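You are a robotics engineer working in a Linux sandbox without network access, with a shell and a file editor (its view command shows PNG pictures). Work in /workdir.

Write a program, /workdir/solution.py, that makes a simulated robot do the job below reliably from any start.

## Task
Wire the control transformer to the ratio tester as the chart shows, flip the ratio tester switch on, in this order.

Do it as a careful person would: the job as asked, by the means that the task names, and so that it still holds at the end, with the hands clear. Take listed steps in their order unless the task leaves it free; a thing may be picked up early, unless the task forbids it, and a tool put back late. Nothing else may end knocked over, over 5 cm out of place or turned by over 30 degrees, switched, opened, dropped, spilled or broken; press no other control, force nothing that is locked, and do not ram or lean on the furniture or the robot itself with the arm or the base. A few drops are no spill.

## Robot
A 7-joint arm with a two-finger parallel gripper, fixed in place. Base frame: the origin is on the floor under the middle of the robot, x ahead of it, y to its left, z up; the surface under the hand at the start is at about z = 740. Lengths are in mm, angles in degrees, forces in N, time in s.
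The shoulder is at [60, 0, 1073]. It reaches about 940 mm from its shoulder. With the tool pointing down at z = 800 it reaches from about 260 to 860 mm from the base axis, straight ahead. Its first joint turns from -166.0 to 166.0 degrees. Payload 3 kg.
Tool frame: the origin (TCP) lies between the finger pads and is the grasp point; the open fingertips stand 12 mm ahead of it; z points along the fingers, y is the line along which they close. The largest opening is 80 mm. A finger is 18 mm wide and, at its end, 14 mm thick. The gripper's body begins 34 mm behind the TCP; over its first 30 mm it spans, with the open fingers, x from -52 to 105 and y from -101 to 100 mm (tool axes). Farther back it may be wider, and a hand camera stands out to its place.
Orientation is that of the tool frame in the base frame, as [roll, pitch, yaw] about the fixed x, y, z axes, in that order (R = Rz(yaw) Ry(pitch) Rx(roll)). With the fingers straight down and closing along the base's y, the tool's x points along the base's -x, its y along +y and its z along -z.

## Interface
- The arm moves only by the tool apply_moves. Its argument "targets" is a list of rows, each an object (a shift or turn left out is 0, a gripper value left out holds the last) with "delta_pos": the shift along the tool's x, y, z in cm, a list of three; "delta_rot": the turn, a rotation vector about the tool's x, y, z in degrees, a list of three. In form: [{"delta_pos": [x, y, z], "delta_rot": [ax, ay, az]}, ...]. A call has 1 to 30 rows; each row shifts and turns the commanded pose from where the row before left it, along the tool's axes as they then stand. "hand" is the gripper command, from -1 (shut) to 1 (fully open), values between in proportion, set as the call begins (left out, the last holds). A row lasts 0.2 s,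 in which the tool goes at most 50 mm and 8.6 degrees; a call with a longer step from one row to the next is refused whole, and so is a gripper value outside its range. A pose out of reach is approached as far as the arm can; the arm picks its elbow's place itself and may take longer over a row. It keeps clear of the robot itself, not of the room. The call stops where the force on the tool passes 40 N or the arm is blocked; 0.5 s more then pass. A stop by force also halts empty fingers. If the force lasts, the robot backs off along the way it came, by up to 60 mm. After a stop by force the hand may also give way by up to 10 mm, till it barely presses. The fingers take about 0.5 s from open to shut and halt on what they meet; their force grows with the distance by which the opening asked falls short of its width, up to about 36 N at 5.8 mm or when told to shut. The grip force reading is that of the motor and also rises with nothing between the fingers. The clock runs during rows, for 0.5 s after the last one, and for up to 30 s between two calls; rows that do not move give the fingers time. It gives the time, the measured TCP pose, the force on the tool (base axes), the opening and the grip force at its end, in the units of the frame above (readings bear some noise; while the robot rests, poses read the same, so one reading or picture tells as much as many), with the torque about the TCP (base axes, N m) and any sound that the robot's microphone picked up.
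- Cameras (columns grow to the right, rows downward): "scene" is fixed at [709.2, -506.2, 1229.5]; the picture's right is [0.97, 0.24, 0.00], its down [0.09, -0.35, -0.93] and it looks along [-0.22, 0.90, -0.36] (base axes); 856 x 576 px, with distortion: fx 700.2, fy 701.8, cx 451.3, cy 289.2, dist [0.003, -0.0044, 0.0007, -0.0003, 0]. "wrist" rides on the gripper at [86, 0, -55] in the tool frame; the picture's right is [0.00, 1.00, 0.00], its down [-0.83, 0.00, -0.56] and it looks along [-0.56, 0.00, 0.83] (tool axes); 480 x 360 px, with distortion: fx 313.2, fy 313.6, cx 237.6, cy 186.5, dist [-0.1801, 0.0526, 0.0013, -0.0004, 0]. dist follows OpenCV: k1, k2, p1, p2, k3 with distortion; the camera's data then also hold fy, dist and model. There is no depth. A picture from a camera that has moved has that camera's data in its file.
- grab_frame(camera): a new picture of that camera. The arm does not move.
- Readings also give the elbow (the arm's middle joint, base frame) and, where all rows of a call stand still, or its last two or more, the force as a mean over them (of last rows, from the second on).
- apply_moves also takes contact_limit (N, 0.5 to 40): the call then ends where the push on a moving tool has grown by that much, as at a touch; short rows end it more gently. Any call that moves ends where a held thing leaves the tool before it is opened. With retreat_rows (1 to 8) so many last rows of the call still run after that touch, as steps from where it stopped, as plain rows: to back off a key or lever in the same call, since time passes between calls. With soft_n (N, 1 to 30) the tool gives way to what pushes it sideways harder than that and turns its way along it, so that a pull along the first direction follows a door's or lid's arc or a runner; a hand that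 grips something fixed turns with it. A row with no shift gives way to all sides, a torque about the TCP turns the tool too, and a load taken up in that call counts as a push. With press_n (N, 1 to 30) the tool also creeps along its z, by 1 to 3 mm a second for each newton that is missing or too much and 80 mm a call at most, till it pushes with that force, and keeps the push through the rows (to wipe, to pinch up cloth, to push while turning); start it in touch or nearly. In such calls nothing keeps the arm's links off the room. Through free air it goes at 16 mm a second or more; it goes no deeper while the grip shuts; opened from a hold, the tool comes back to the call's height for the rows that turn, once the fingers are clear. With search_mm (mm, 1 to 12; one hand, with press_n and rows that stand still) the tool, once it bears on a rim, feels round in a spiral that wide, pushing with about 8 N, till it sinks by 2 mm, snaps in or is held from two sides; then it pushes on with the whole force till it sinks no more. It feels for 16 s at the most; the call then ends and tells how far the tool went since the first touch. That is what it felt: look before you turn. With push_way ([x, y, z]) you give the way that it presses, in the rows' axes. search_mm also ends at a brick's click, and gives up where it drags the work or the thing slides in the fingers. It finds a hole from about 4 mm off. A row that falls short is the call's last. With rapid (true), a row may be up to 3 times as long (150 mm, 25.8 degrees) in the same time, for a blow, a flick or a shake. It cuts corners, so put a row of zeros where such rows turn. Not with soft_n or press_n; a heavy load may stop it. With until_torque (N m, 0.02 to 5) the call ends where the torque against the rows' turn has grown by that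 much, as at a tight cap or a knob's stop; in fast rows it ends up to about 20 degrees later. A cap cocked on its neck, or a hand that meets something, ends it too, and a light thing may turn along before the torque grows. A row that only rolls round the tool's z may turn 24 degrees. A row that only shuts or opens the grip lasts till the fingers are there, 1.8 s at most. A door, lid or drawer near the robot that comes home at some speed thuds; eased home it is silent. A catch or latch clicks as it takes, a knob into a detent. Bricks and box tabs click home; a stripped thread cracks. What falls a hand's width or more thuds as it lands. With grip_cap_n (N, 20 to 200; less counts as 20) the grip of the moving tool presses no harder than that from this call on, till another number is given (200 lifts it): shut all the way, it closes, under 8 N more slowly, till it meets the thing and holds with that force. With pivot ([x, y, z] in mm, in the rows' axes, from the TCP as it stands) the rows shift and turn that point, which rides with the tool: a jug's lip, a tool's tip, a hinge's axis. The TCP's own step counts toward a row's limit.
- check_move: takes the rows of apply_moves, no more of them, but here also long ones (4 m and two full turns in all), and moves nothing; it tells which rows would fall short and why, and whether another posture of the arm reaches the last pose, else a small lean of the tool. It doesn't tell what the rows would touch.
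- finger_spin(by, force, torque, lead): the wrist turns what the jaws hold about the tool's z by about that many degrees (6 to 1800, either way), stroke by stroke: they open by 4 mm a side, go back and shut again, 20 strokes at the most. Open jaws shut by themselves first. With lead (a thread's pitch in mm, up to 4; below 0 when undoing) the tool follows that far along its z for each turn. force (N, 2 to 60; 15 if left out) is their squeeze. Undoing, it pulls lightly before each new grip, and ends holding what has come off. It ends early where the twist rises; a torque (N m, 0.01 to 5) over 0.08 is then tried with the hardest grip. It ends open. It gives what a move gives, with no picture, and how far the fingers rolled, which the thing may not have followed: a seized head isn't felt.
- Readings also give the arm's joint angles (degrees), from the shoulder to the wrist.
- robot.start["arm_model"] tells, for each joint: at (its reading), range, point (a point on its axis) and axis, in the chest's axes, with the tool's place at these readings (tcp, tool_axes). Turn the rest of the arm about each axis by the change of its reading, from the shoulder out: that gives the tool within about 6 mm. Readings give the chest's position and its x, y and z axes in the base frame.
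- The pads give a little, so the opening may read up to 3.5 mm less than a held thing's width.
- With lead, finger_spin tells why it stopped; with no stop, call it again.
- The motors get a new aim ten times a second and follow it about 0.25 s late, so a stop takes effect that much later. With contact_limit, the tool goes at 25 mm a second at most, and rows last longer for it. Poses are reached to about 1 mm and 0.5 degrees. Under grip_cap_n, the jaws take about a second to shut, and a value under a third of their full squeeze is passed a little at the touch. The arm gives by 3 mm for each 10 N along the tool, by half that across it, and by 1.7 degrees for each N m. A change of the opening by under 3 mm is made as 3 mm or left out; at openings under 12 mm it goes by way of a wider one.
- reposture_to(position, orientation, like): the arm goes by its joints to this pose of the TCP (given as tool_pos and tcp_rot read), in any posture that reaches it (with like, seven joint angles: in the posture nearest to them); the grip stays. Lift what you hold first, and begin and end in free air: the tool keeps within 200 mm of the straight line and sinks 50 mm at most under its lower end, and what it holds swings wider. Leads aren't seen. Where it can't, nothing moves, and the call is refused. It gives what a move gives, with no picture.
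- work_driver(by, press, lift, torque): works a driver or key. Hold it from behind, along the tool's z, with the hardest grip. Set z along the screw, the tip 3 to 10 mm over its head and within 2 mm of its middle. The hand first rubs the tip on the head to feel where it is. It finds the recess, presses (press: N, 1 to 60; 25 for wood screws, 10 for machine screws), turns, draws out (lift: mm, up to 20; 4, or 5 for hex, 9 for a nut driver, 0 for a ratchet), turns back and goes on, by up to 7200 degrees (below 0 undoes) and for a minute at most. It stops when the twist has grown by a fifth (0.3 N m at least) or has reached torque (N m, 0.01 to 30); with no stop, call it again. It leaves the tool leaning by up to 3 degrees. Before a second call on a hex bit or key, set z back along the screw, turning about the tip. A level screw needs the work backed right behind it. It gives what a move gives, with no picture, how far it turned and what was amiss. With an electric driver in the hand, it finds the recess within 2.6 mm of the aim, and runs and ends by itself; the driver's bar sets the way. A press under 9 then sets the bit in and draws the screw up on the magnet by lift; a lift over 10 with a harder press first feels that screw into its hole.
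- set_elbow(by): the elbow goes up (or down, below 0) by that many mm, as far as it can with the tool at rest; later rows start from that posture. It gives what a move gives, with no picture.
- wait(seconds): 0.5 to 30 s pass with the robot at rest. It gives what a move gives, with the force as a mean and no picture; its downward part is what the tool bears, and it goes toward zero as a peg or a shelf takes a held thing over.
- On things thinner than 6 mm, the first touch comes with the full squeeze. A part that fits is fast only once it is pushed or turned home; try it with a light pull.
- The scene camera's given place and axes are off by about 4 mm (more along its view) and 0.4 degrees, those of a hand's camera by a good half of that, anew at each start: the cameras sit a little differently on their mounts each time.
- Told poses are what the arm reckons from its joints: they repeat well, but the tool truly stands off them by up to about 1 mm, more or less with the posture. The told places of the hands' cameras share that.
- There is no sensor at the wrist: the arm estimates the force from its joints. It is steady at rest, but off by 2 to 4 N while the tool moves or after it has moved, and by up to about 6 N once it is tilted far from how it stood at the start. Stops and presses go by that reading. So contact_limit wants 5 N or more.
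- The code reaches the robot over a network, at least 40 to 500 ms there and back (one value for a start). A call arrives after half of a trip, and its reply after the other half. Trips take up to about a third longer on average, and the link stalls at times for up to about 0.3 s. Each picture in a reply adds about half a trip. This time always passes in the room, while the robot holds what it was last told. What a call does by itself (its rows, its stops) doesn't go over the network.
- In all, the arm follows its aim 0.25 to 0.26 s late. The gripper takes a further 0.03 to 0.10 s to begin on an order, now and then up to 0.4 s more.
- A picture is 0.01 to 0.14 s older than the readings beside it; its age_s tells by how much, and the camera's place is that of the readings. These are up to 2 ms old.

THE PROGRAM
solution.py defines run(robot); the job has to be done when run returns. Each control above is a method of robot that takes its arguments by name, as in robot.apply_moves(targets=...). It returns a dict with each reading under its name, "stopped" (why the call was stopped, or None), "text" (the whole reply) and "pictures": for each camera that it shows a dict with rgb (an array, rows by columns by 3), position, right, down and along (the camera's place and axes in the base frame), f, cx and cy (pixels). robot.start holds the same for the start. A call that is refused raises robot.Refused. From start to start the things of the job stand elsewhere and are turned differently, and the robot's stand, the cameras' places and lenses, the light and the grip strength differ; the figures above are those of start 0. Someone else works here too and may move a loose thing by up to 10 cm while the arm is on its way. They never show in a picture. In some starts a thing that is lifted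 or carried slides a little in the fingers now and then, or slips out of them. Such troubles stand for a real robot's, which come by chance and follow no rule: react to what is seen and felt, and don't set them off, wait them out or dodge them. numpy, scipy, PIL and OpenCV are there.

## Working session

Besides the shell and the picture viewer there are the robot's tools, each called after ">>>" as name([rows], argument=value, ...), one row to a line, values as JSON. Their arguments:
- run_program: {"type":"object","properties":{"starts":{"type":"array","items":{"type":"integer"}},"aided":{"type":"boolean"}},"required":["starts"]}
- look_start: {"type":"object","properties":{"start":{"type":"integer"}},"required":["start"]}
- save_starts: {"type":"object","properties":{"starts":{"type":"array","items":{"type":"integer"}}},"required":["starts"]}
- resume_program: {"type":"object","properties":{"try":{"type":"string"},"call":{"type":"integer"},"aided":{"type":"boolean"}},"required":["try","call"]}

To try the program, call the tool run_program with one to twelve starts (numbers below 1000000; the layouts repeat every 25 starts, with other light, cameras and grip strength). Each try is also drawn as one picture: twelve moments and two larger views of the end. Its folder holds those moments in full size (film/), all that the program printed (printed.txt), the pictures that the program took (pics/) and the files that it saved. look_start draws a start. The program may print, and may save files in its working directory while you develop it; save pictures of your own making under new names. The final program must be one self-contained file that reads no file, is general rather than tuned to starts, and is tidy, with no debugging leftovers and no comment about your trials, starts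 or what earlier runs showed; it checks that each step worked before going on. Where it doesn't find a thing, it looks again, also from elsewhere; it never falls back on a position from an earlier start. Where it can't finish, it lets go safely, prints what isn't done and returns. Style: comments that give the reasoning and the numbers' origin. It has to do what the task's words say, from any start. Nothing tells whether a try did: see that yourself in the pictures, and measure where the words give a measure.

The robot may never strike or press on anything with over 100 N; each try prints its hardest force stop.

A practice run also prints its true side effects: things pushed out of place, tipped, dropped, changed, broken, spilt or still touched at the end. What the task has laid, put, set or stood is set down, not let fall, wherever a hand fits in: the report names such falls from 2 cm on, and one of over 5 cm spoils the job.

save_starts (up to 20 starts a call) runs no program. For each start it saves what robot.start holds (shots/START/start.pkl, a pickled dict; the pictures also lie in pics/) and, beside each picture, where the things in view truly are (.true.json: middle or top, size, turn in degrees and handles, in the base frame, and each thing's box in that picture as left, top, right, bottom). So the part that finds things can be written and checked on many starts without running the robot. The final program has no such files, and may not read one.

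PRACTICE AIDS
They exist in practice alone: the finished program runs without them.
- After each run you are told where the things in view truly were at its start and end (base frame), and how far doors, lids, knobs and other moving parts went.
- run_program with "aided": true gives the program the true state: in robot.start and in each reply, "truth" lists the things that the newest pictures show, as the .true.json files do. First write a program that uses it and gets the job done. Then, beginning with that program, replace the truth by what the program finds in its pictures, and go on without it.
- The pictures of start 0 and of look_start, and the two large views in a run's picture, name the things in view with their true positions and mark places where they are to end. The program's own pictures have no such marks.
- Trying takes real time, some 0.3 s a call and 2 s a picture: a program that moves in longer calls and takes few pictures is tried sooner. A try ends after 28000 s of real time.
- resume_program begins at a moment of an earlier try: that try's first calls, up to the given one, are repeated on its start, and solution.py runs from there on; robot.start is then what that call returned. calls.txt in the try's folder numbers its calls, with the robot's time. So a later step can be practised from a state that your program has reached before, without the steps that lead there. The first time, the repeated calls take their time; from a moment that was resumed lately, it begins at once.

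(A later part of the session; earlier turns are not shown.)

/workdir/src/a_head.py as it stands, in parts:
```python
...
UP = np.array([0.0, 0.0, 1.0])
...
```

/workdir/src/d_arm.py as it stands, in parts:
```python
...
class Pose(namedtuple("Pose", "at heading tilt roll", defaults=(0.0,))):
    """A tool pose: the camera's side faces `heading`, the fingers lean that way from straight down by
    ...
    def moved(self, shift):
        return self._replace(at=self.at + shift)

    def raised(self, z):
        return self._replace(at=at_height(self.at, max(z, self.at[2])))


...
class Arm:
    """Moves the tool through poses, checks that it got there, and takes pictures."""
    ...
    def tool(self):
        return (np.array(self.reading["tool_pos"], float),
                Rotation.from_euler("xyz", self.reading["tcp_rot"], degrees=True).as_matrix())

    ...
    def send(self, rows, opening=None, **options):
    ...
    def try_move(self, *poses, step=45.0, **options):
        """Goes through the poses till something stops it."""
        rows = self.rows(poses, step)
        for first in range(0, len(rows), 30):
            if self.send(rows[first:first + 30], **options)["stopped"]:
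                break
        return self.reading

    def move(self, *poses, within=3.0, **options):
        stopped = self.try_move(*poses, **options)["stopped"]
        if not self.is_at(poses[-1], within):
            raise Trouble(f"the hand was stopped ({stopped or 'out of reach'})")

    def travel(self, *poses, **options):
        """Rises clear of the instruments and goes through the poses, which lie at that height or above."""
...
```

>>> run_program(starts=[5], aided=true)

```text
start 5: the program ran to its end; ended at 66 s after 45 calls; force stops 0; side effects: none; picture: runs/010_start5/film.png
truly, at the start (base frame, mm): red test lead middle [572.0, -206.0, 742.0]; red plug middle [710.0, -193.0, 746.0], turned -95.0 degrees; red plug middle [705.0, -243.0, 746.0], turned -95.0 degrees; black test lead middle [451.0, 508.0, 742.0]; black plug middle [588.0, 526.0, 746.0], turned -93.0 degrees; black plug middle [585.0, 476.0, 746.0], turned -93.0 degrees; yellow test lead middle [448.0, -311.0, 742.0]; yellow plug middle [586.0, -320.0, 746.0], turned -104.0 degrees; yellow plug middle [574.0, -368.0, 746.0], turned -104.0 degrees; blue test lead middle [360.0, 398.0, 742.0]; blue plug middle [498.0, 390.0, 746.0], turned -103.0 degrees; blue plug middle [487.0, 342.0, 746.0], turned -103.0 degrees; ratio tester switch middle [631.0, 170.0, 862.0], turned to -25.0 degrees (shut -25.0, open 25.0)
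truly, at the end (base frame, mm): red test lead middle [558.0, -69.0, 759.0]; red plug middle [703.0, -175.0, 746.0], turned 61.0 degrees; red plug middle [641.0, 41.0, 790.0], turned -96.0 degrees; black test lead middle [451.0, 508.0, 742.0]; yellow test lead middle [448.0, -311.0, 742.0]; yellow plug middle [586.0, -320.0, 746.0], turned -104.0 degrees; yellow plug middle [574.0, -368.0, 746.0], turned -104.0 degrees; blue test lead middle [360.0, 398.0, 742.0]; blue plug middle [498.0, 390.0, 746.0], turned -103.0 degrees; blue plug middle [487.0, 342.0, 746.0], turned -103.0 degrees; ratio tester switch middle [631.0, 170.0, 862.0], turned to -25.0 degrees (shut -25.0, open 25.0); control transformer middle [722.0, -40.0, 802.0], turned -95.0 degrees
truly, parts that move: ratio tester switch turns from -25 (shut) to 25 (open) degrees: -25 at the start, -25 to -25 on the way, -25 at the end
[9|13s] instruments [589.3 224.8  -0.1] [647.4 -34.1  -5.1]
[29|38s] fetch red [ 705.5 -242.5   -6. ] 0
[35|45s] nose [ 0.5 -0.4] 0.85 12.20
[37|51s] nose [ 0.  -0.5] 0.86 12.20
[37|51s] refit [ 2.2 -0.1 -0.3] 0.78
[37|51s] socket 230 V [  1.   74.5 790. ] 0.75
[37|51s] roll 20 5.00
[41|57s] at [-0.7  0.7 -0.2]
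[42|60s] probe 0 0 9.43 [-7.5, 1.2, 0.5] None
[43|62s] push 0.19 [-15.3, -0.4, 1.6] None snap 12.20
[45|66s] TROUBLE the hand was stopped (out of reach) move<leave_plug<plug_in<connect [634.0, 30.3, 889.2] [-67.1, 41.8, 59.0, 131.0, -73.0, 10.2, -121.7] [-1.1, 0.6, 0.5]
Not done: the hand was stopped (out of reach) [('red', 'H1'), ('black', 'H2'), ('black', 'N'), ('yellow', 'X1'), ('yellow', '24 V'), ('blue', 'X2'), ('blue', '0 V')]
[45|66s] end
```

```bash
cd /workdir && cat > lg.py <<'E'
import sys,pickle,numpy as np
st,L=pickle.load(open(f'runs/{sys.argv[1]}/log.pkl','rb'))
a,b=(int(sys.argv[2]),int(sys.argv[3])) if len(sys.argv)>2 else (0,9999)
for i,(n,kw,o) in enumerate(L,1):
    if not a<=i<=b: continue
    if n=='check_move': print(i,'check',o['text'][:110]); continue
    if n=='grab_frame':
        print(i,'pic',[(t['name'],t['centre'],t['yaw']) for t in o.get('truth',[]) if 'plug' in t['name']] if len(sys.argv)>4 else ''); continue
    print(i,n[:5],len(kw.get('targets',[])),{k:round(v,2) for k,v in kw.items() if isinstance(v,(int,float))},o['time'],o['tool_pos'],o['tcp_rot'],np.round(o['joint angles']).astype(int).tolist(),o['ft_force'],o['width'],o['stopped'] or '',o.get('heard',''))
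E
python lg.py 010_start5 8 50
```

```text
8 apply 7 {'hand': 1.0} 12.6 [531.9, 223.4, 969.7] [-179.9, -0.3, 179.8] [-6, 4, 31, 130, -3, 46, 27] [-0.1, 0.8, 1.1] 79.9  
9 pic 
10 check every row is in reach
11 apply 30 {'hand': 1.0} 20.6 [497.6, 456.3, 1029.4] [-179.9, -29.2, 34.1] [-11, 14, 57, 124, -42, 24, -136] [0.5, 0.2, 0.9] 79.9  
12 apply 1 {'hand': 1.0} 21.7 [496.4, 465.0, 1030.9] [179.8, -30.3, 41.6] [-13, 16, 60, 124, -42, 22, -144] [-1.3, 0.6, 1.2] 79.9  
13 pic 
14 check every row is in reach
15 apply 18 {'hand': 1.0} 28.6 [492.4, -270.5, 1030.3] [179.7, -29.9, -37.4] [-57, -13, 26, 150, 7, 12, -179] [-0.1, -0.5, 2.0] 79.9  
16 pic 
17 check every row is in reach
18 check every row is in reach
19 check every row is in reach
20 check every row is in reach
21 check every row is in reach
22 check every row is in reach
23 check every row is in reach
24 check every row is in reach
25 check every row is in reach
26 check every row is in reach
27 apply 7 {'hand': 1.0} 37.5 [664.5, -232.3, 890.1] [-179.7, -29.8, -13.3] [-46, 28, 20, 123, -34, 2, -164] [-0.4, 1.8, 2.2] 79.9  
28 pic 
29 check every row is in reach
30 check every row is in reach
31 apply 2 {'hand': -0.3} 40.9 [699.2, -241.7, 891.0] [180.0, -25.0, -14.0] [-47, 33, 24, 114, -31, 13, -166] [-0.9, 0.9, 1.7] 27.9  
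32 apply 3 {} 42.6 [698.1, -242.4, 766.8] [180.0, -25.1, -14.0] [-36, 48, 11, 107, -39, 2, -158] [-0.9, 0.9, 1.3] 27.9  
33 apply 3 {} 44.1 [698.8, -242.5, 756.5] [180.0, -25.1, -14.0] [-35, 49, 10, 106, -39, 1, -158] [-0.6, 1.4, 3.0] 27.9  
34 apply 1 {'hand': -1.0} 45.3 [698.7, -242.3, 756.3] [180.0, -25.1, -14.0] [-35, 49, 10, 106, -39, 1, -158] [-0.8, 1.5, 3.1] 12.2  
35 pic 
36 apply 15 {} 50.9 [535.6, 50.6, 889.3] [179.9, -41.9, -4.9] [-78, 26, 76, 147, -132, 27, -61] [-0.6, 1.7, 1.5] 12.2  
37 pic 
38 apply 5 {} 53.4 [613.3, 41.1, 890.6] [-158.3, -23.5, -13.9] [-69, 40, 61, 134, -78, 10, -116] [-2.9, 2.2, 0.4] 12.2  
39 apply 3 {} 54.9 [611.7, 40.9, 813.9] [-158.1, -23.2, -14.5] [-59, 48, 48, 126, -102, 7, -96] [-1.8, 2.2, 1.8] 12.2  
40 apply 2 {} 56.2 [616.1, 40.8, 800.0] [-158.3, -23.7, -13.9] [-58, 51, 47, 124, -106, 8, -95] [-2.0, 1.4, 1.7] 12.2  
41 apply 1 {} 57.2 [616.8, 41.6, 799.6] [-158.1, -23.2, -13.9] [-57, 51, 47, 124, -104, 8, -96] [-2.4, 1.2, 1.3] 12.2  
42 apply 7 {'contact_limit': 7} 59.5 [624.9, 39.4, 799.5] [-157.6, -23.2, -14.5] [-56, 51, 46, 123, -102, 7, -98] [-7.5, 1.2, 0.5] 12.2  
43 apply 6 {'contact_limit': 32} 61.6 [634.1, 38.5, 799.5] [-157.9, -23.4, -14.4] [-55, 52, 46, 122, -100, 7, -100] [-15.3, -0.4, 1.6] 12.2  snap
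44 apply 1 {'hand': -0.53} 63.5 [634.1, 38.5, 799.4] [-157.9, -23.4, -14.4] [-55, 52, 46, 122, -100, 7, -100] [-1.9, 1.5, 0.0] 19.3  
45 apply 5 {} 65.5 [634.0, 30.3, 889.2] [-157.9, -23.4, -14.5] [-67, 42, 59, 131, -73, 10, -122] [-1.1, 0.6, 0.5] 19.3  
```

View /workdir/runs/010_start5/film.png

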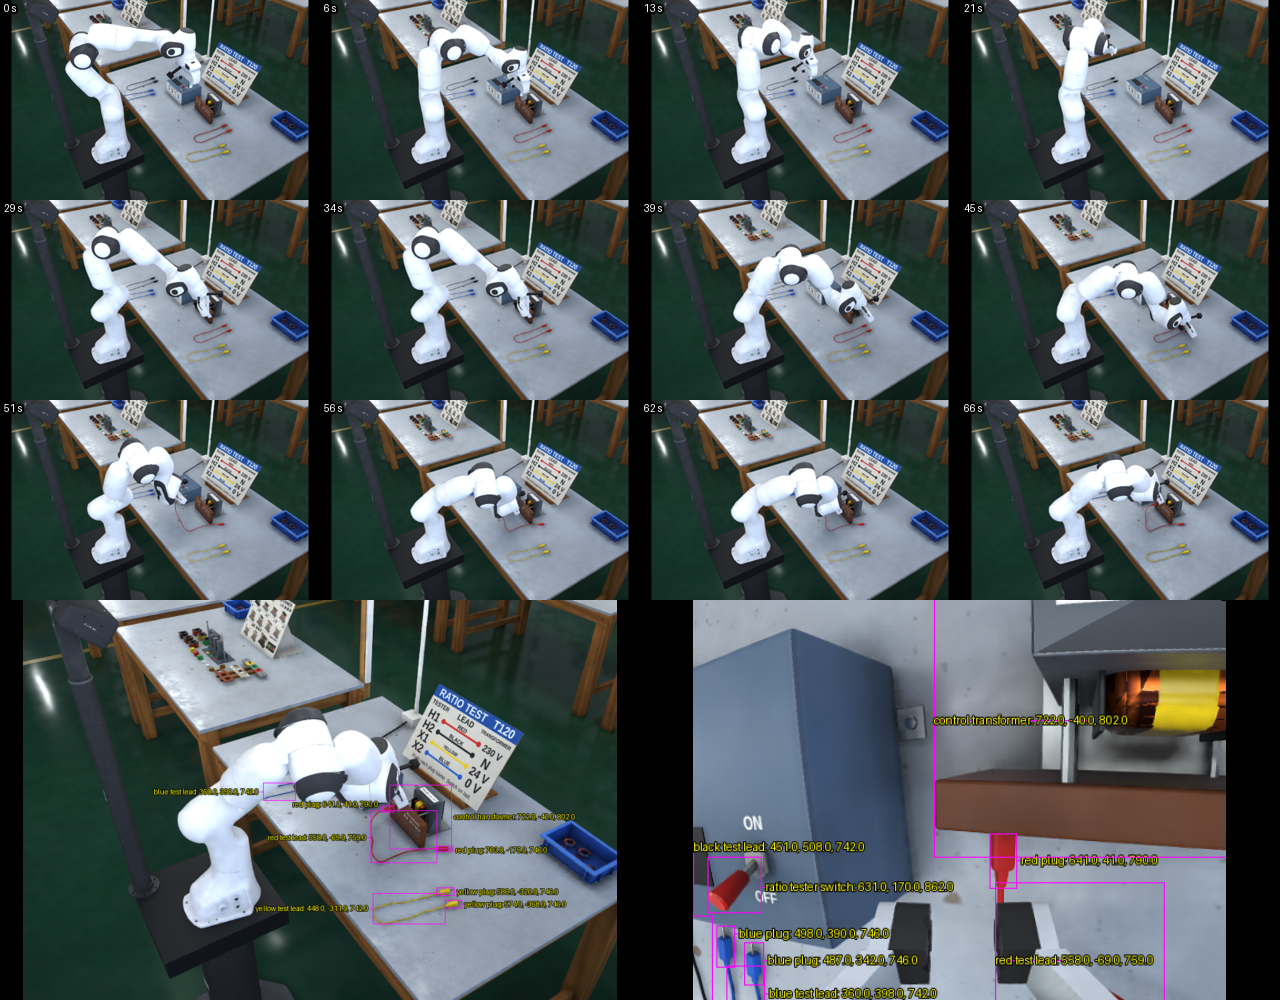

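```bash
cd /workdir && python - <<'E'
import pickle
st,L=pickle.load(open('runs/010_start5/log.pkl','rb'))
for i in (42,43,44): print(L[i][1]['targets'][:2], L[i][2]['text'][:300].replace('\n',' | '))
E
cat > exp1.py <<'E'

def run(robot):
    a=Arm(robot)
    p=Pose(np.array([500,300,830.]),20,25); a.travel(p.raised(890)); a.move(p); print(a.tool[0]-p.at)
    o=a.tool[0]
    for i in range(8): a.send([{'delta_pos':[0,0.03,0]}]); print('small',(a.tool[0]-o)@a.tool[1])
    a.move(p)
    for i in range(3): a.move(p); print('again',a.tool[0]-p.at)
    rng=np.random.default_rng(0); E=[]
    for i in range(16):
        q=p.moved(rng.normal(size=3)*(3 if i<8 else 15)); a.move(q,step=8); e=a.tool[0]-q.at; a.move(q); E.append([*e,*(a.tool[0]-q.at)])
    print(np.array(E))
    # press on the bench, then come back
    d=Pose(np.array([500,300,749.]),20,25); a.move(d.moved(15*UP)); r=a.try_move(d,step=3); print(r['tool_pos'],r['ft_force'],r['stopped'])
    r=a.send([{'delta_pos':[0,0,0]}]); print(r['tool_pos'],r['ft_force'])
    r=a.try_move(d.moved(30*UP)); print(r['tool_pos'],r['ft_force'])
    r=a.try_move(d.moved(40*UP)); print(r['tool_pos'],r['ft_force'])
    r=a.try_move(d,step=3,contact_limit=7); print(r['tool_pos'],r['ft_force'],r['stopped'])
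    r=a.try_move(d.moved(30*UP)); print(r['tool_pos'],r['ft_force'])
E
cat src/a_head.py src/b_view.py src/c_bench.py src/d_arm.py src/e_job.py exp1.py > solution.py; echo "np.set_printoptions(precision=1,suppress=True)" >> solution.py
```

```text
[{'delta_pos': [0.17275020605492414, -0.0006248704714278243, 0.08034099959715134], 'delta_rot': [2.066548707492122e-15, 1.688714097673373e-15, -3.737557668449215e-15]}, {'delta_pos': [0.17275020605491404, -0.0006248704714268279, 0.08034099959714626], 'delta_rot': [-1.5902773407317584e-15, 0.0, 2.3854160110976376e-15]}] time: 61.6 | tool_pos: [634.1, 38.5, 799.5] | tcp_rot: [-157.9, -23.4, -14.4] | ft_force: [-15.3, -0.4, 1.6] | ft_torque: [-0.26, -0.14, -0.21] | width: 12.2 | finger_force: 43.4 | joint angles: [-55.3, 51.8, 45.8, 121.6, -100.0, 7.4, -99.7] | elbow: [269.9, -199.9, 1222.9] | joints allow a turn about the tool's z of
[{'delta_pos': [0, 0, 0]}] time: 63.5 | tool_pos: [634.1, 38.5, 799.4] | tcp_rot: [-157.9, -23.4, -14.4] | ft_force: [-1.9, 1.5, 0.0] | mean force: [-1.94, 1.44, 0.06] | ft_torque: [-0.22, -0.18, -0.2] | width: 19.3 | finger_force: 0.0 | joint angles: [-55.3, 51.7, 45.8, 121.7, -100.1, 7.3, -99.5] | elbow: [269.9, -200.1, 1223.9] | joints allow 
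[{'delta_pos': [0.37190079497040374, -5.843285945937083e-16, -1.150734460551338], 'delta_rot': [3.1805546814635168e-15, -4.532808751010991e-15, -1.0411839032046447e-15]}, {'delta_pos': [0.37190079497039374, 1.0588014818515235e-15, -1.1507344605513434], 'delta_rot': [0.0, 0.0, 0.0]}] time: 65.5 | tool_pos: [634.0, 30.3, 889.2] | tcp_rot: [-157.9, -23.4, -14.5] | ft_force: [-1.1, 0.6, 0.5] | ft_torque: [-0.07, 0.05, -0.13] | width: 19.3 | finger_force: 0.0 | joint angles: [-67.1, 41.8, 59.0, 131.0, -73.0, 10.2, -121.7] | elbow: [220.1, -195.1, 1279.9] | joints allow a turn about the tool's z of: [
```

>>> run_program(starts=[0], aided=true)

```text
start 0: the program crashed; ended at 49 s after 43 calls; force stops 0; side effects: ratio unit is still touched; picture: runs/011_start0/film.png
truly, at the start (base frame, mm): red test lead middle [673.0, 88.0, 742.0]; red plug middle [695.0, 225.0, 746.0], turned -19.0 degrees; red plug middle [742.0, 208.0, 746.0], turned -19.0 degrees; black test lead middle [77.0, 614.0, 742.0]; black plug middle [183.0, 702.0, 746.0], turned -61.0 degrees; black plug middle [208.0, 658.0, 746.0], turned -61.0 degrees; yellow test lead middle [780.0, 214.0, 742.0]; yellow plug middle [860.0, 325.0, 746.0], turned -81.0 degrees; yellow plug middle [868.0, 275.0, 746.0], turned -81.0 degrees; blue test lead middle [244.0, 631.0, 742.0]; blue plug middle [310.0, 755.0, 746.0], turned -44.0 degrees; blue plug middle [346.0, 720.0, 746.0], turned -44.0 degrees; ratio tester switch middle [502.0, 531.0, 862.0], turned to -25.0 degrees (shut -25.0, open 25.0)
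truly, at the end (base frame, mm): red test lead middle [673.0, 88.0, 742.0]; red plug middle [695.0, 225.0, 746.0], turned -19.0 degrees; red plug middle [742.0, 208.0, 746.0], turned -19.0 degrees; black test lead middle [77.0, 614.0, 742.0]; black plug middle [208.0, 658.0, 746.0], turned -61.0 degrees; yellow test lead middle [780.0, 214.0, 742.0]; yellow plug middle [860.0, 325.0, 746.0], turned -81.0 degrees; yellow plug middle [868.0, 275.0, 746.0], turned -81.0 degrees; blue test lead middle [244.0, 631.0, 742.0]; ratio tester switch middle [502.0, 531.0, 862.0], turned to -25.0 degrees (shut -25.0, open 25.0); control transformer middle [610.0, 379.0, 802.0], turned -39.0 degrees
truly, parts that move: ratio tester switch turns from -25 (shut) to 25 (open) degrees: -25 at the start, -25 to -25 on the way, -25 at the end
[-0.4 -0.3  0.5]
small [-0.6 -0.3  0.2]
small [-0.6  1.   0.3]
small [-0.6  0.9  0.3]
small [-0.6  0.9  0.3]
small [-0.6  0.9  0.3]
small [-0.2  2.   0.7]
small [-0.2  1.8  0.6]
small [-0.2  1.9  0.6]
again [0.  0.6 0. ]
again [-0.1 -0.1  0.1]
again [ 0.  -0.3  0.1]
Traceback (most recent call last):
  File "solution.py", line 1266, in run
    q=p.moved(rng.normal(size=3)*(3 if i<8 else 15)); a.move(q,step=8); e=a.tool[0]-q.at; a.move(q); E.append([*e,*(a.tool[0]-q.at)])
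                                                      ~~~~~~^^^^^^^^^^
  File "solution.py", line 678, in move
    raise Trouble(f"the hand was stopped ({stopped or 'out of reach'})")
<run_path>.Trouble: the hand was stopped (out of reach)
```

```bash
cd /workdir; cat build.sh; wc -l src/*; cat src/a_head.py
```

```text
#!/bin/sh
cd /workdir; cat src/a_head.py src/b_view.py src/c_bench.py src/d_arm.py src/e_job.py src/z_debug.py > solution.py; python -m py_compile solution.py && wc -l solution.py
  184 src/a_head.py
  228 src/b_view.py
  133 src/c_bench.py
  165 src/d_arm.py
  545 src/e_job.py
   34 src/z_debug.py
 1289 total
"""Wires a control transformer to a ratio tester with four test leads and switches the tester on.

The wrist camera finds the two instruments and the plugs. Each plug is pinched by its sides, carried
round the front of the instruments, lined up on its socket from a close picture and pushed in till it
snaps. Only when all eight plugs are seen to be home is the switch pushed over.

Lengths are in mm, angles in degrees, forces in N. A "local" frame has f ahead, l to the left and z up.
"""
import itertools
from collections import namedtuple

import cv2
import numpy as np
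from scipy.spatial.transform import Rotation

# ---------------------------------------------------------------------------------------------------
# The job and its things. Sizes were measured in calibrated wrist pictures; places are always looked for.
# ---------------------------------------------------------------------------------------------------

# The chart "RATIO TEST T120": lead colour -> (tester socket, transformer socket).
CHART = {"red": ("H1", "230 V"), "black": ("H2", "N"), "yellow": ("X1", "24 V"), "blue": ("X2", "0 V")}

TABLE = 740.0               # height of the bench top
SOCKET_Z = TABLE + 50.0     # both socket rows
PLUG_Z = TABLE + 6.5        # axis of a lying plug, whose body is 13 mm square
PLUG_NOSE = 13.0            # from a plug's middle to its body's front, which meets the panel when home
PLUG_TIP = 27.0             # ... and to the tip of its pin
LEAD_LENGTH = 430.0         # from plug to plug

# Instruments as boxes (f0, f1, l0, l1, top) about the middle of the socket panel, f pointing inwards.
# The first box is the one that is recognised by its paint.
TESTER = dict(name="tester", paint="slate", painted_front=False,
              sockets={"H1": 60.0, "H2": 20.0, "X1": -20.0, "X2": -60.0},
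              boxes=[(0, 170, -98, 98, TABLE + 100),       # case
                     (32, 68, -62, -48, TABLE + 131),      # switch lever, either way
                     (70, 100, -120, 120, TABLE + 8),      # bolted feet
                     (280, 480, -360, 90, TABLE + 300)])   # the chart on its stand behind it
TRANSFORMER = dict(name="transformer", paint="brown", painted_front=True,
                   sockets={"230 V": 74.0, "N": 40.0, "0 V": -6.0, "12 V": -40.0, "24 V": -74.0},
                   boxes=[(0, 20, -95, 95, TABLE + 96),    # terminal panel
                          (20, 140, -45, 45, TABLE + 100), # coil
                          (63, 113, -50, 50, TABLE + 124), # core
                          (20, 150, -66, 66, TABLE + 5)])  # base plate
LEVER = (50.0, -55.0, TABLE + 102)      # the switch's pivot in the tester's frame


class Trouble(Exception):
    """A step did not work; the caller looks again and retries."""


# ---------------------------------------------------------------------------------------------------
# Geometry
# ---------------------------------------------------------------------------------------------------

UP = np.array([0.0, 0.0, 1.0])


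def turn(axis, degrees):
    """Rotation matrix about a unit axis."""
    x, y, z = axis
    cross = np.array([[0, -z, y], [z, 0, -x], [-y, x, 0]])
    angle = np.radians(degrees)
    return np.eye(3) + np.sin(angle) * cross + (1 - np.cos(angle)) * cross @ cross


def way(heading):
    """Level unit vector(s) for heading(s)."""
    angle = np.radians(heading)
    return np.stack([np.cos(angle), np.sin(angle), np.zeros_like(angle)], -1)


def heading_of(vector):
    return float(np.degrees(np.arctan2(vector[1], vector[0])))


def wrap(angle):
    return (angle + 180.0) % 360.0 - 180.0


def at_height(point, z):
    return np.array([point[0], point[1], z], float)


def apart(a, b):
    """Distance in plan."""
    return float(np.hypot(a[0] - b[0], a[1] - b[1]))


def grid(*axes):
    """All combinations of the values along the axes, as rows."""
    return np.stack(np.meshgrid(*axes, indexing="ij"), -1).reshape(-1, len(axes)).astype(float)


def place(local, poses):
    """Local points (n, 3) or (m, n, 3) in the base frame, for m poses given as rows of x, y, heading."""
    ahead = way(poses[:, 2:3])
    left = way(poses[:, 2:3] + 90)
    origin = poses[:, None, :] * [1, 1, 0]
    return origin + local[..., :1] * ahead + local[..., 1:2] * left + local[..., 2:] * UP


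def climb(score, pose, step, rounds):
    """Raises score(poses) over x, y, heading on a small grid that follows the best and then halves."""
    pose, offsets = np.array(pose, float), grid(*[(0, -1, 1)] * 3) * step
    for _ in range(rounds):
        for _ in range(8):
            values = score(pose + offsets)
            best = int(np.argmax(values))
            pose = pose + offsets[best]
            if best == 0:
                break
        offsets = offsets / 2
    return pose, float(values[best])


def sample(layer, xy):
    """Interpolated values of a picture at (column, row) places of any shape; 0 outside it."""
    flat = np.asarray(xy, np.float32).reshape(-1, 2)
    padded = np.resize(flat, (len(flat) // 1024 + 1, 1024, 2))    # remap takes under 32768 in a row
    values = cv2.remap(layer, padded, None, cv2.INTER_LINEAR, borderValue=0)
    return values.reshape(-1, *layer.shape[2:])[:len(flat)].reshape(xy.shape[:-1] + layer.shape[2:])


def disc(diameter):
    return cv2.getStructuringElement(cv2.MORPH_ELLIPSE, (diameter, diameter))


def peak(response):
    """Column and row of a picture's maximum, to a fraction of a pixel (by a parabola each way)."""
    row, column = np.add(np.unravel_index(np.argmax(response[1:-1, 1:-1]), np.subtract(response.shape, 2)), 1)

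    def vertex(before, at, after):
        return np.clip((after - before) / max(2 * (2 * at - before - after), 1e-9), -1, 1)

    return np.array([column + vertex(*response[row, column - 1:column + 2]),
                     row + vertex(*response[row - 1:row + 2, column])])


class Instrument:
    """The tester or the transformer at a pose (x, y, heading) of its panel's middle."""

    def __init__(self, model, pose):
        self.model, self.name, self.sockets = model, model["name"], model["sockets"]
        self.pose = np.array(pose, float)
        self.plugged = set()

    @property
    def heading(self):
        return self.pose[2]

    def point(self, f, l, z):
        return place(np.array([[f, l, z]], float), self.pose[None])[0, 0]

    def local(self, points):
        return (points - self.pose * [1, 1, 0]) @ turn(UP, self.heading)

    def plug_box(self, socket):
        """Body and strain relief of a plug that is home."""
        return -41, 0, self.sockets[socket] - 7, self.sockets[socket] + 7, SOCKET_Z + 7

    def boxes(self):
        return self.model["boxes"] + [self.plug_box(socket) for socket in self.plugged]

    def distance(self, points, boxes=None):
        """Distance from the points to the nearest box; below 0 inside one."""
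        f, l, z = self.local(points).T
        nearest = np.inf
        for f0, f1, l0, l1, top in self.boxes() if boxes is None else boxes:
            gaps = np.stack([np.maximum(f0 - f, f - f1), np.maximum(l0 - l, l - l1), z - top])
            outside = np.sqrt((np.maximum(gaps, 0) ** 2).sum(0))
            nearest = min(nearest, (outside + np.minimum(gaps.max(0), 0)).min())
        return float(nearest)

    def hides(self, eye, points, margin):
        """Whether the line of sight from the eye to each point passes through a box grown by the margin."""
        eye, rays = self.local(eye), self.local(points) - self.local(eye) + 1e-9
        hidden = np.zeros(points.shape[:-1], bool)
        for f0, f1, l0, l1, top in self.boxes():
            floor = SOCKET_Z - 7 if f1 <= 0 else TABLE      # one sees under an inserted plug
            near = (np.array([f0, l0, floor]) - margin - eye) / rays
            far = (np.array([f1, l1, top]) + margin - eye) / rays
            enter, leave = np.minimum(near, far).max(-1), np.maximum(near, far).min(-1)
            hidden |= (enter < leave) & (enter < 1) & (leave > 0)
        return hidden
```

```bash
cd /workdir; cat src/b_view.py
```

```text
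# ---------------------------------------------------------------------------------------------------
# Pictures
# ---------------------------------------------------------------------------------------------------

class View:
    """A wrist picture, its camera, and its colours relative to the grey-white bench top."""

    def __init__(self, picture, tool, opening, mount_error, white):
        self.tool_at, self.tool_axes = tool
        self.eye = np.array(picture["position"], float) + self.tool_axes @ mount_error
        u, _, vt = np.linalg.svd(np.array([picture["right"], picture["down"], picture["along"]], float))
        self.axes = u @ vt
        self.matrix = np.array([[picture["f"], 0, picture["cx"]],
                                [0, picture.get("fy", picture["f"]), picture["cy"]], [0, 0, 1]], float)
        self.dist = np.array(picture.get("dist", np.zeros(5)), float)
        raw = cv2.GaussianBlur(picture["rgb"].astype(np.float32), (0, 0), 0.6)
        self.free = self.outside_fingers(raw.shape[:2], opening)
        self.white = self.bench_colour(raw, white)
        self.rgb = raw / self.white

    def outside_fingers(self, shape, opening):
        """1 where the picture shows the room, 0 on the fingers (their outline, grown by 1 mm)."""
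        free = np.ones(shape, np.float32)
        for side in (-1, 1):
            for inner, outer, zs in ((-1, 15, (-7, 13)), (6, 21, (-15, -6)), (10, 28, (-30, -14))):
                corners = grid((-10, 10), side * (opening / 2 + np.array([inner, outer])), zs)
                outline = self.project(self.tool_at + corners @ self.tool_axes.T)
                cv2.fillConvexPoly(free, cv2.convexHull(np.int32(outline)), 0)
        return free

    def bench_colour(self, raw, before):
        """The brighter of the nearly grey pixels are bench top; with too few, the last estimate holds."""
        pixels = raw[self.free > 0][::7]
        cast = pixels / (np.float32([1, 1, 1]) if before is None else before)
        grey = pixels[cast.min(1) > (0.68 if before is None else 0.85) * cast.max(1)]
        if before is not None and len(grey) < 0.25 * len(pixels):
            return before
        return np.median(grey[grey.sum(1) >= np.percentile(grey.sum(1), 40)], 0)

    def project(self, points):
        seen = (np.asarray(points, np.float32) - np.float32(self.eye)) @ np.float32(self.axes.T)
        depth = np.maximum(seen[..., 2], 1)
        # The lens model holds only near the picture; places far outside it must stay outside.
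        x, y = np.clip(seen[..., 0] / depth, -1.6, 1.6), np.clip(seen[..., 1] / depth, -1.6, 1.6)
        k1, k2, p1, p2, k3 = self.dist.tolist()
        r2 = x * x + y * y
        radial = 1 + r2 * (k1 + r2 * (k2 + r2 * k3))
        (fx, _, cx), (_, fy, cy) = self.matrix[:2].tolist()
        return np.stack([fx * (x * radial + 2 * p1 * x * y + p2 * (r2 + 2 * x * x)) + cx,
                         fy * (y * radial + p1 * (r2 + 2 * y * y) + 2 * p2 * x * y) + cy], -1)

    def ray(self, pixel):
        x, y = cv2.undistortPointsIter(np.array(pixel, float).reshape(1, 1, 2), self.matrix, self.dist,
                                       None, None, (cv2.TERM_CRITERIA_COUNT, 30, 0)).ravel()
        ray = np.array([x, y, 1]) @ self.axes
        return ray / np.linalg.norm(ray)

    def drop(self, ray, z):
        """Where a line of sight comes down to height z."""
        return self.eye + ray * (z - self.eye[2]) / min(ray[2], -0.1)

    def colours(self, points):
        return sample(self.rgb, self.project(points))

    def shows(self, points):
        return sample(self.free, self.project(points)) > 0.99


def paint(rgb, name):
    """How much a colour (bench top = 1, 1, 1) looks like a paint, from 0 to 1.

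    Lit from above they read: red (1.1, .34, .3), yellow (1.3, 1.1, .3), blue (.33, .55, .95), black
    (.33, .33, .33), brown (.62, .38, .27), slate (.57, .66, .77). Ratios to the brightest channel
    are used, as shade changes them little.
    """
    bright = np.maximum(rgb.max(-1), 1e-3)
    r, g, b = np.moveaxis(rgb, -1, 0) / np.maximum(bright, 0.25)

    def ramp(value, zero, one):
        return np.clip((value - zero) / (one - zero), 0, 1)

    if name == "red":       # the second term keeps out the orange-brown of wood and stains
        return ramp(r - g - 1.5 * np.maximum(g - b, 0), 0.1, 0.55) * ramp(bright, 0.3, 0.55)
    if name == "yellow":
        return ramp(np.minimum(r, g) - b - np.maximum(r - g, 0), 0.04, 0.34) * ramp(bright, 0.4, 0.7)
    if name == "blue":
        return ramp(b - r, 0.15, 0.6) * ramp(bright, 0.3, 0.5)
    if name == "brown":
        return (ramp(r - g, 0.05, 0.28) * ramp(r - g, 0.62, 0.5) * ramp(g - b, 0.3, 0.2)
                * ramp(bright, 1.0, 0.8))
    if name == "slate":
        return (ramp(b - r, 0.06, 0.2) * ramp(b - r, 0.6, 0.45) * ramp(b - g, 0.01, 0.06)
                * ramp(rgb[..., 0], 0.85, 0.7) * ramp(bright, 0.3, 0.42))
    grey = ramp(np.ptp(rgb, axis=-1), 0.3, 0.17)
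    if name == "black":
        return ramp(bright, 0.75, 0.42) * grey
    return ramp(bright, 0.4, 0.55) * grey       # bare bench top


def mount_error(view):
    """The camera's true place minus its told place, in tool axes, from a picture of the open fingers.

    Each dark pad ends in a wedge on its white finger. The wedge's point is a fixed spot of the hand and
    shows the same on any background, so the lines of sight to the two points meet at the camera.
    """
    grey = np.log(view.rgb.mean(-1) + 0.06)
    row, column = np.mgrid[-30:31, -30:31].astype(np.float32)
    across = column - np.where(row < 0, -0.48 * row, 0.60 * row)       # the two edges' slopes
    wedge = -across * np.exp(-across ** 2 / 4.5) * ((abs(row) > 4) & (abs(row) < 27))
    normal, right_side = np.zeros((3, 3)), np.zeros(3)
    for side in (-1, 1):
        spot = view.tool_at + view.tool_axes @ [9.9, side * 48.7, -5.6]
        u, v = np.int32(view.project(spot)) - 28                       # search 8 mm each way
        response = cv2.filter2D(grey, -1, np.ascontiguousarray(wedge[:, ::-side]))
        ray = view.ray(peak(response[v:v + 57, u:u + 57]) + [u, v])
        across_ray = np.eye(3) - np.outer(ray, ray)
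        normal += across_ray
        right_side += across_ray @ spot
    return (np.linalg.solve(normal, right_side) - view.eye) @ view.tool_axes


def outline_score(view, layer, model, poses, reach):
    """For each pose: how well the paint ends along the painted box's outline, 1 for all of it.

    An edge is part of the outline if just one of its two faces is painted and turned to the camera.
    The paint is compared `reach` mm to either side of it, square to the line of sight.
    """
    f0, f1, l0, l1, top = model["boxes"][0]
    low, high = np.array([f0, l0, TABLE], float), np.array([f1, l1, top], float)
    spots, faces = [], []
    for a, b in itertools.combinations(range(3), 2):
        along = 3 - a - b
        for sign_a, sign_b in itertools.product((-1, 1), repeat=2):
            for share in np.linspace(0.15, 0.85, 4 + int(high[along] - low[along]) // 30):
                spot = low + share * (high - low)
                spot[a], spot[b] = (high if sign_a > 0 else low)[a], (high if sign_b > 0 else low)[b]
                spots.append(spot)
                faces.append([np.eye(3)[a] * sign_a, np.eye(3)[b] * sign_b])
    spots, faces = np.array(spots), np.array(faces)
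    offset = view.eye - poses * [1, 1, 0]
    eye = np.stack([(offset * way(poses[:, 2])).sum(1), (offset * way(poses[:, 2] + 90)).sum(1), offset[:, 2]], 1)
    sight = eye[:, None] - spots
    shown = np.einsum("psk,sfk->psf", sight, faces) > 0
    shown &= model["painted_front"] | (faces[..., 0] >= 0)
    outward = np.cross(np.cross(faces[:, 0], faces[:, 1]), sight)
    other_face = np.where(shown[..., :1], faces[:, 1], faces[:, 0])
    outward *= (np.sign((outward * other_face).sum(-1)) * reach / np.linalg.norm(outward, axis=-1))[..., None]
    inner, outer = view.project(place(spots - outward, poses)), view.project(place(spots + outward, poses))
    on_outline = shown[..., 0] != shown[..., 1]
    step = (sample(layer, inner) - sample(layer, outer)) * sample(view.free, inner) * sample(view.free, outer)
    return (step * on_outline).sum(1) / np.maximum(on_outline.sum(1), 1)


def fit_instrument(view, model, pose):
    """Fits an instrument's outline near a pose; gives the pose and its score."""
    layer = np.float32(paint(view.rgb, model["paint"]))
    for reach, blur in ((8, 2.5), (2.5, 1.0)):
        soft = cv2.GaussianBlur(layer, (0, 0), blur)
        pose, score = climb(lambda poses: outline_score(view, soft, model, poses, reach), pose,
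                            np.array([0.5, 0.5, 0.35]) * reach, 3)
    return pose, score


def search_instrument(view, model, shoulder):
    """The best pose of an instrument in the whole picture, with its panel turned towards the robot."""
    layer = np.float32(paint(view.rgb, model["paint"]))
    f0, f1, _, _, top = model["boxes"][0]
    step = 10 if f1 - f0 < 50 else 16           # about half the painted box's thickness, at the most
    tops = grid(np.arange(-600, 601, step), np.arange(-600, 601, step), [top]) + at_height(view.eye, 0)
    tops = tops[sample(cv2.blur(layer, (5, 5)) * view.free, view.project(tops)) > 0.35]
    if not len(tops):
        return None, 0.0
    tops = tops[::len(tops) // 700 + 1]
    facing = np.degrees(np.arctan2(tops[:, 1] - shoulder[1], tops[:, 0] - shoulder[0]))
    soft, guesses = cv2.GaussianBlur(layer, (0, 0), 3), []
    for skew in range(-63, 64, 9):
        poses = tops - way(facing + skew) * (f0 + f1) / 2
        poses[:, 2] = facing + skew
        scores = outline_score(view, soft, model, poses, step)
        guesses.append((scores.max(), poses[np.argmax(scores)]))
    guesses.sort(key=lambda guess: -guess[0])
    return max((fit_instrument(view, model, pose) for _, pose in guesses[:3]), key=lambda fit: fit[1])


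def find_socket(view, instrument, socket):
    """The middle of a socket near its expected place and its contrast with the panel, 0 to 1.

    The panel is redrawn as seen from the front, at 0.5 mm a pixel, and searched for a 16 mm disc that
    differs from it. The line of sight to that disc is then cut with the sockets' known height.
    """
    centre = instrument.point(0, instrument.sockets[socket], SOCKET_Z)
    left = way(instrument.heading + 90)
    offsets = np.arange(-48, 49) / 2
    points = centre + offsets[None, :, None] * left + offsets[:, None, None] * UP
    if not view.shows(points[32:65, 32:65]).all():
        return centre, 0.0
    rgb = view.colours(points)
    # The grey sockets lack the brown panel's colour; the coloured ones are darker than the white panel.
    plain = (rgb[..., 0] - rgb[..., 2]) / (rgb.max(-1) + 0.02) if instrument.model["painted_front"] else rgb.min(-1)
    panel = np.median(plain[:64, 20:-20][view.shows(points[:64, 20:-20])])
    differs = np.float32(np.clip(1 - plain / max(panel, 0.1), 0, 1))
    radius = np.hypot(*np.meshgrid(offsets[24:-24], offsets[24:-24]))
    inside, ring = radius < 7.7, (radius > 8.2) & (radius < 12)
    response = cv2.filter2D(differs, -1, np.float32(inside / inside.sum() - ring / ring.sum()))
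    window = response[24:-24, 36:-36]           # 12 mm up and down, 6 mm to the sides
    sideways, upwards = (peak(window) - [12, 24]) / 2
    ray = centre + sideways * left + upwards * UP - view.eye
    return view.drop(ray / np.linalg.norm(ray), SOCKET_Z), float(window.max())


def find_nose(view, colour, middle, axes):
    """Where a held plug is, from the front end of its body: (ahead, left) of `middle`, and a score 0 to 1."""
    offsets = np.arange(-72, 73) / 4
    nose = middle + axes[:, 0] * PLUG_NOSE
    points = nose + offsets[:, None, None] * axes[:, 0] + offsets[None, :, None] * axes[:, 1]
    rgb = view.colours(points)
    if colour == "black":
        rgb = rgb / max(np.percentile(rgb[80:].max(-1), 70), 0.5)       # the hand shades the bench
    f, l = np.abs(np.meshgrid(offsets[32:-32], offsets[32:-32], indexing="ij"))
    behind = offsets[32:-32, None] < 0
    body = behind & (f < 7) & (l < 6.8)
    around = ~body & (f < np.where(behind, 7, 3)) & (l < 9.5) & (l > 2.8)       # without the pin
    kernel = np.float32(body / body.sum() - around / around.sum())
    window = cv2.filter2D(np.float32(paint(rgb, colour)), -1, kernel)[32:-32, 56:-56]   # 10 along, 4 across
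    left, ahead = (peak(window) - [16, 40]) / 4
    return np.array([ahead, left]), float(window.max())
```

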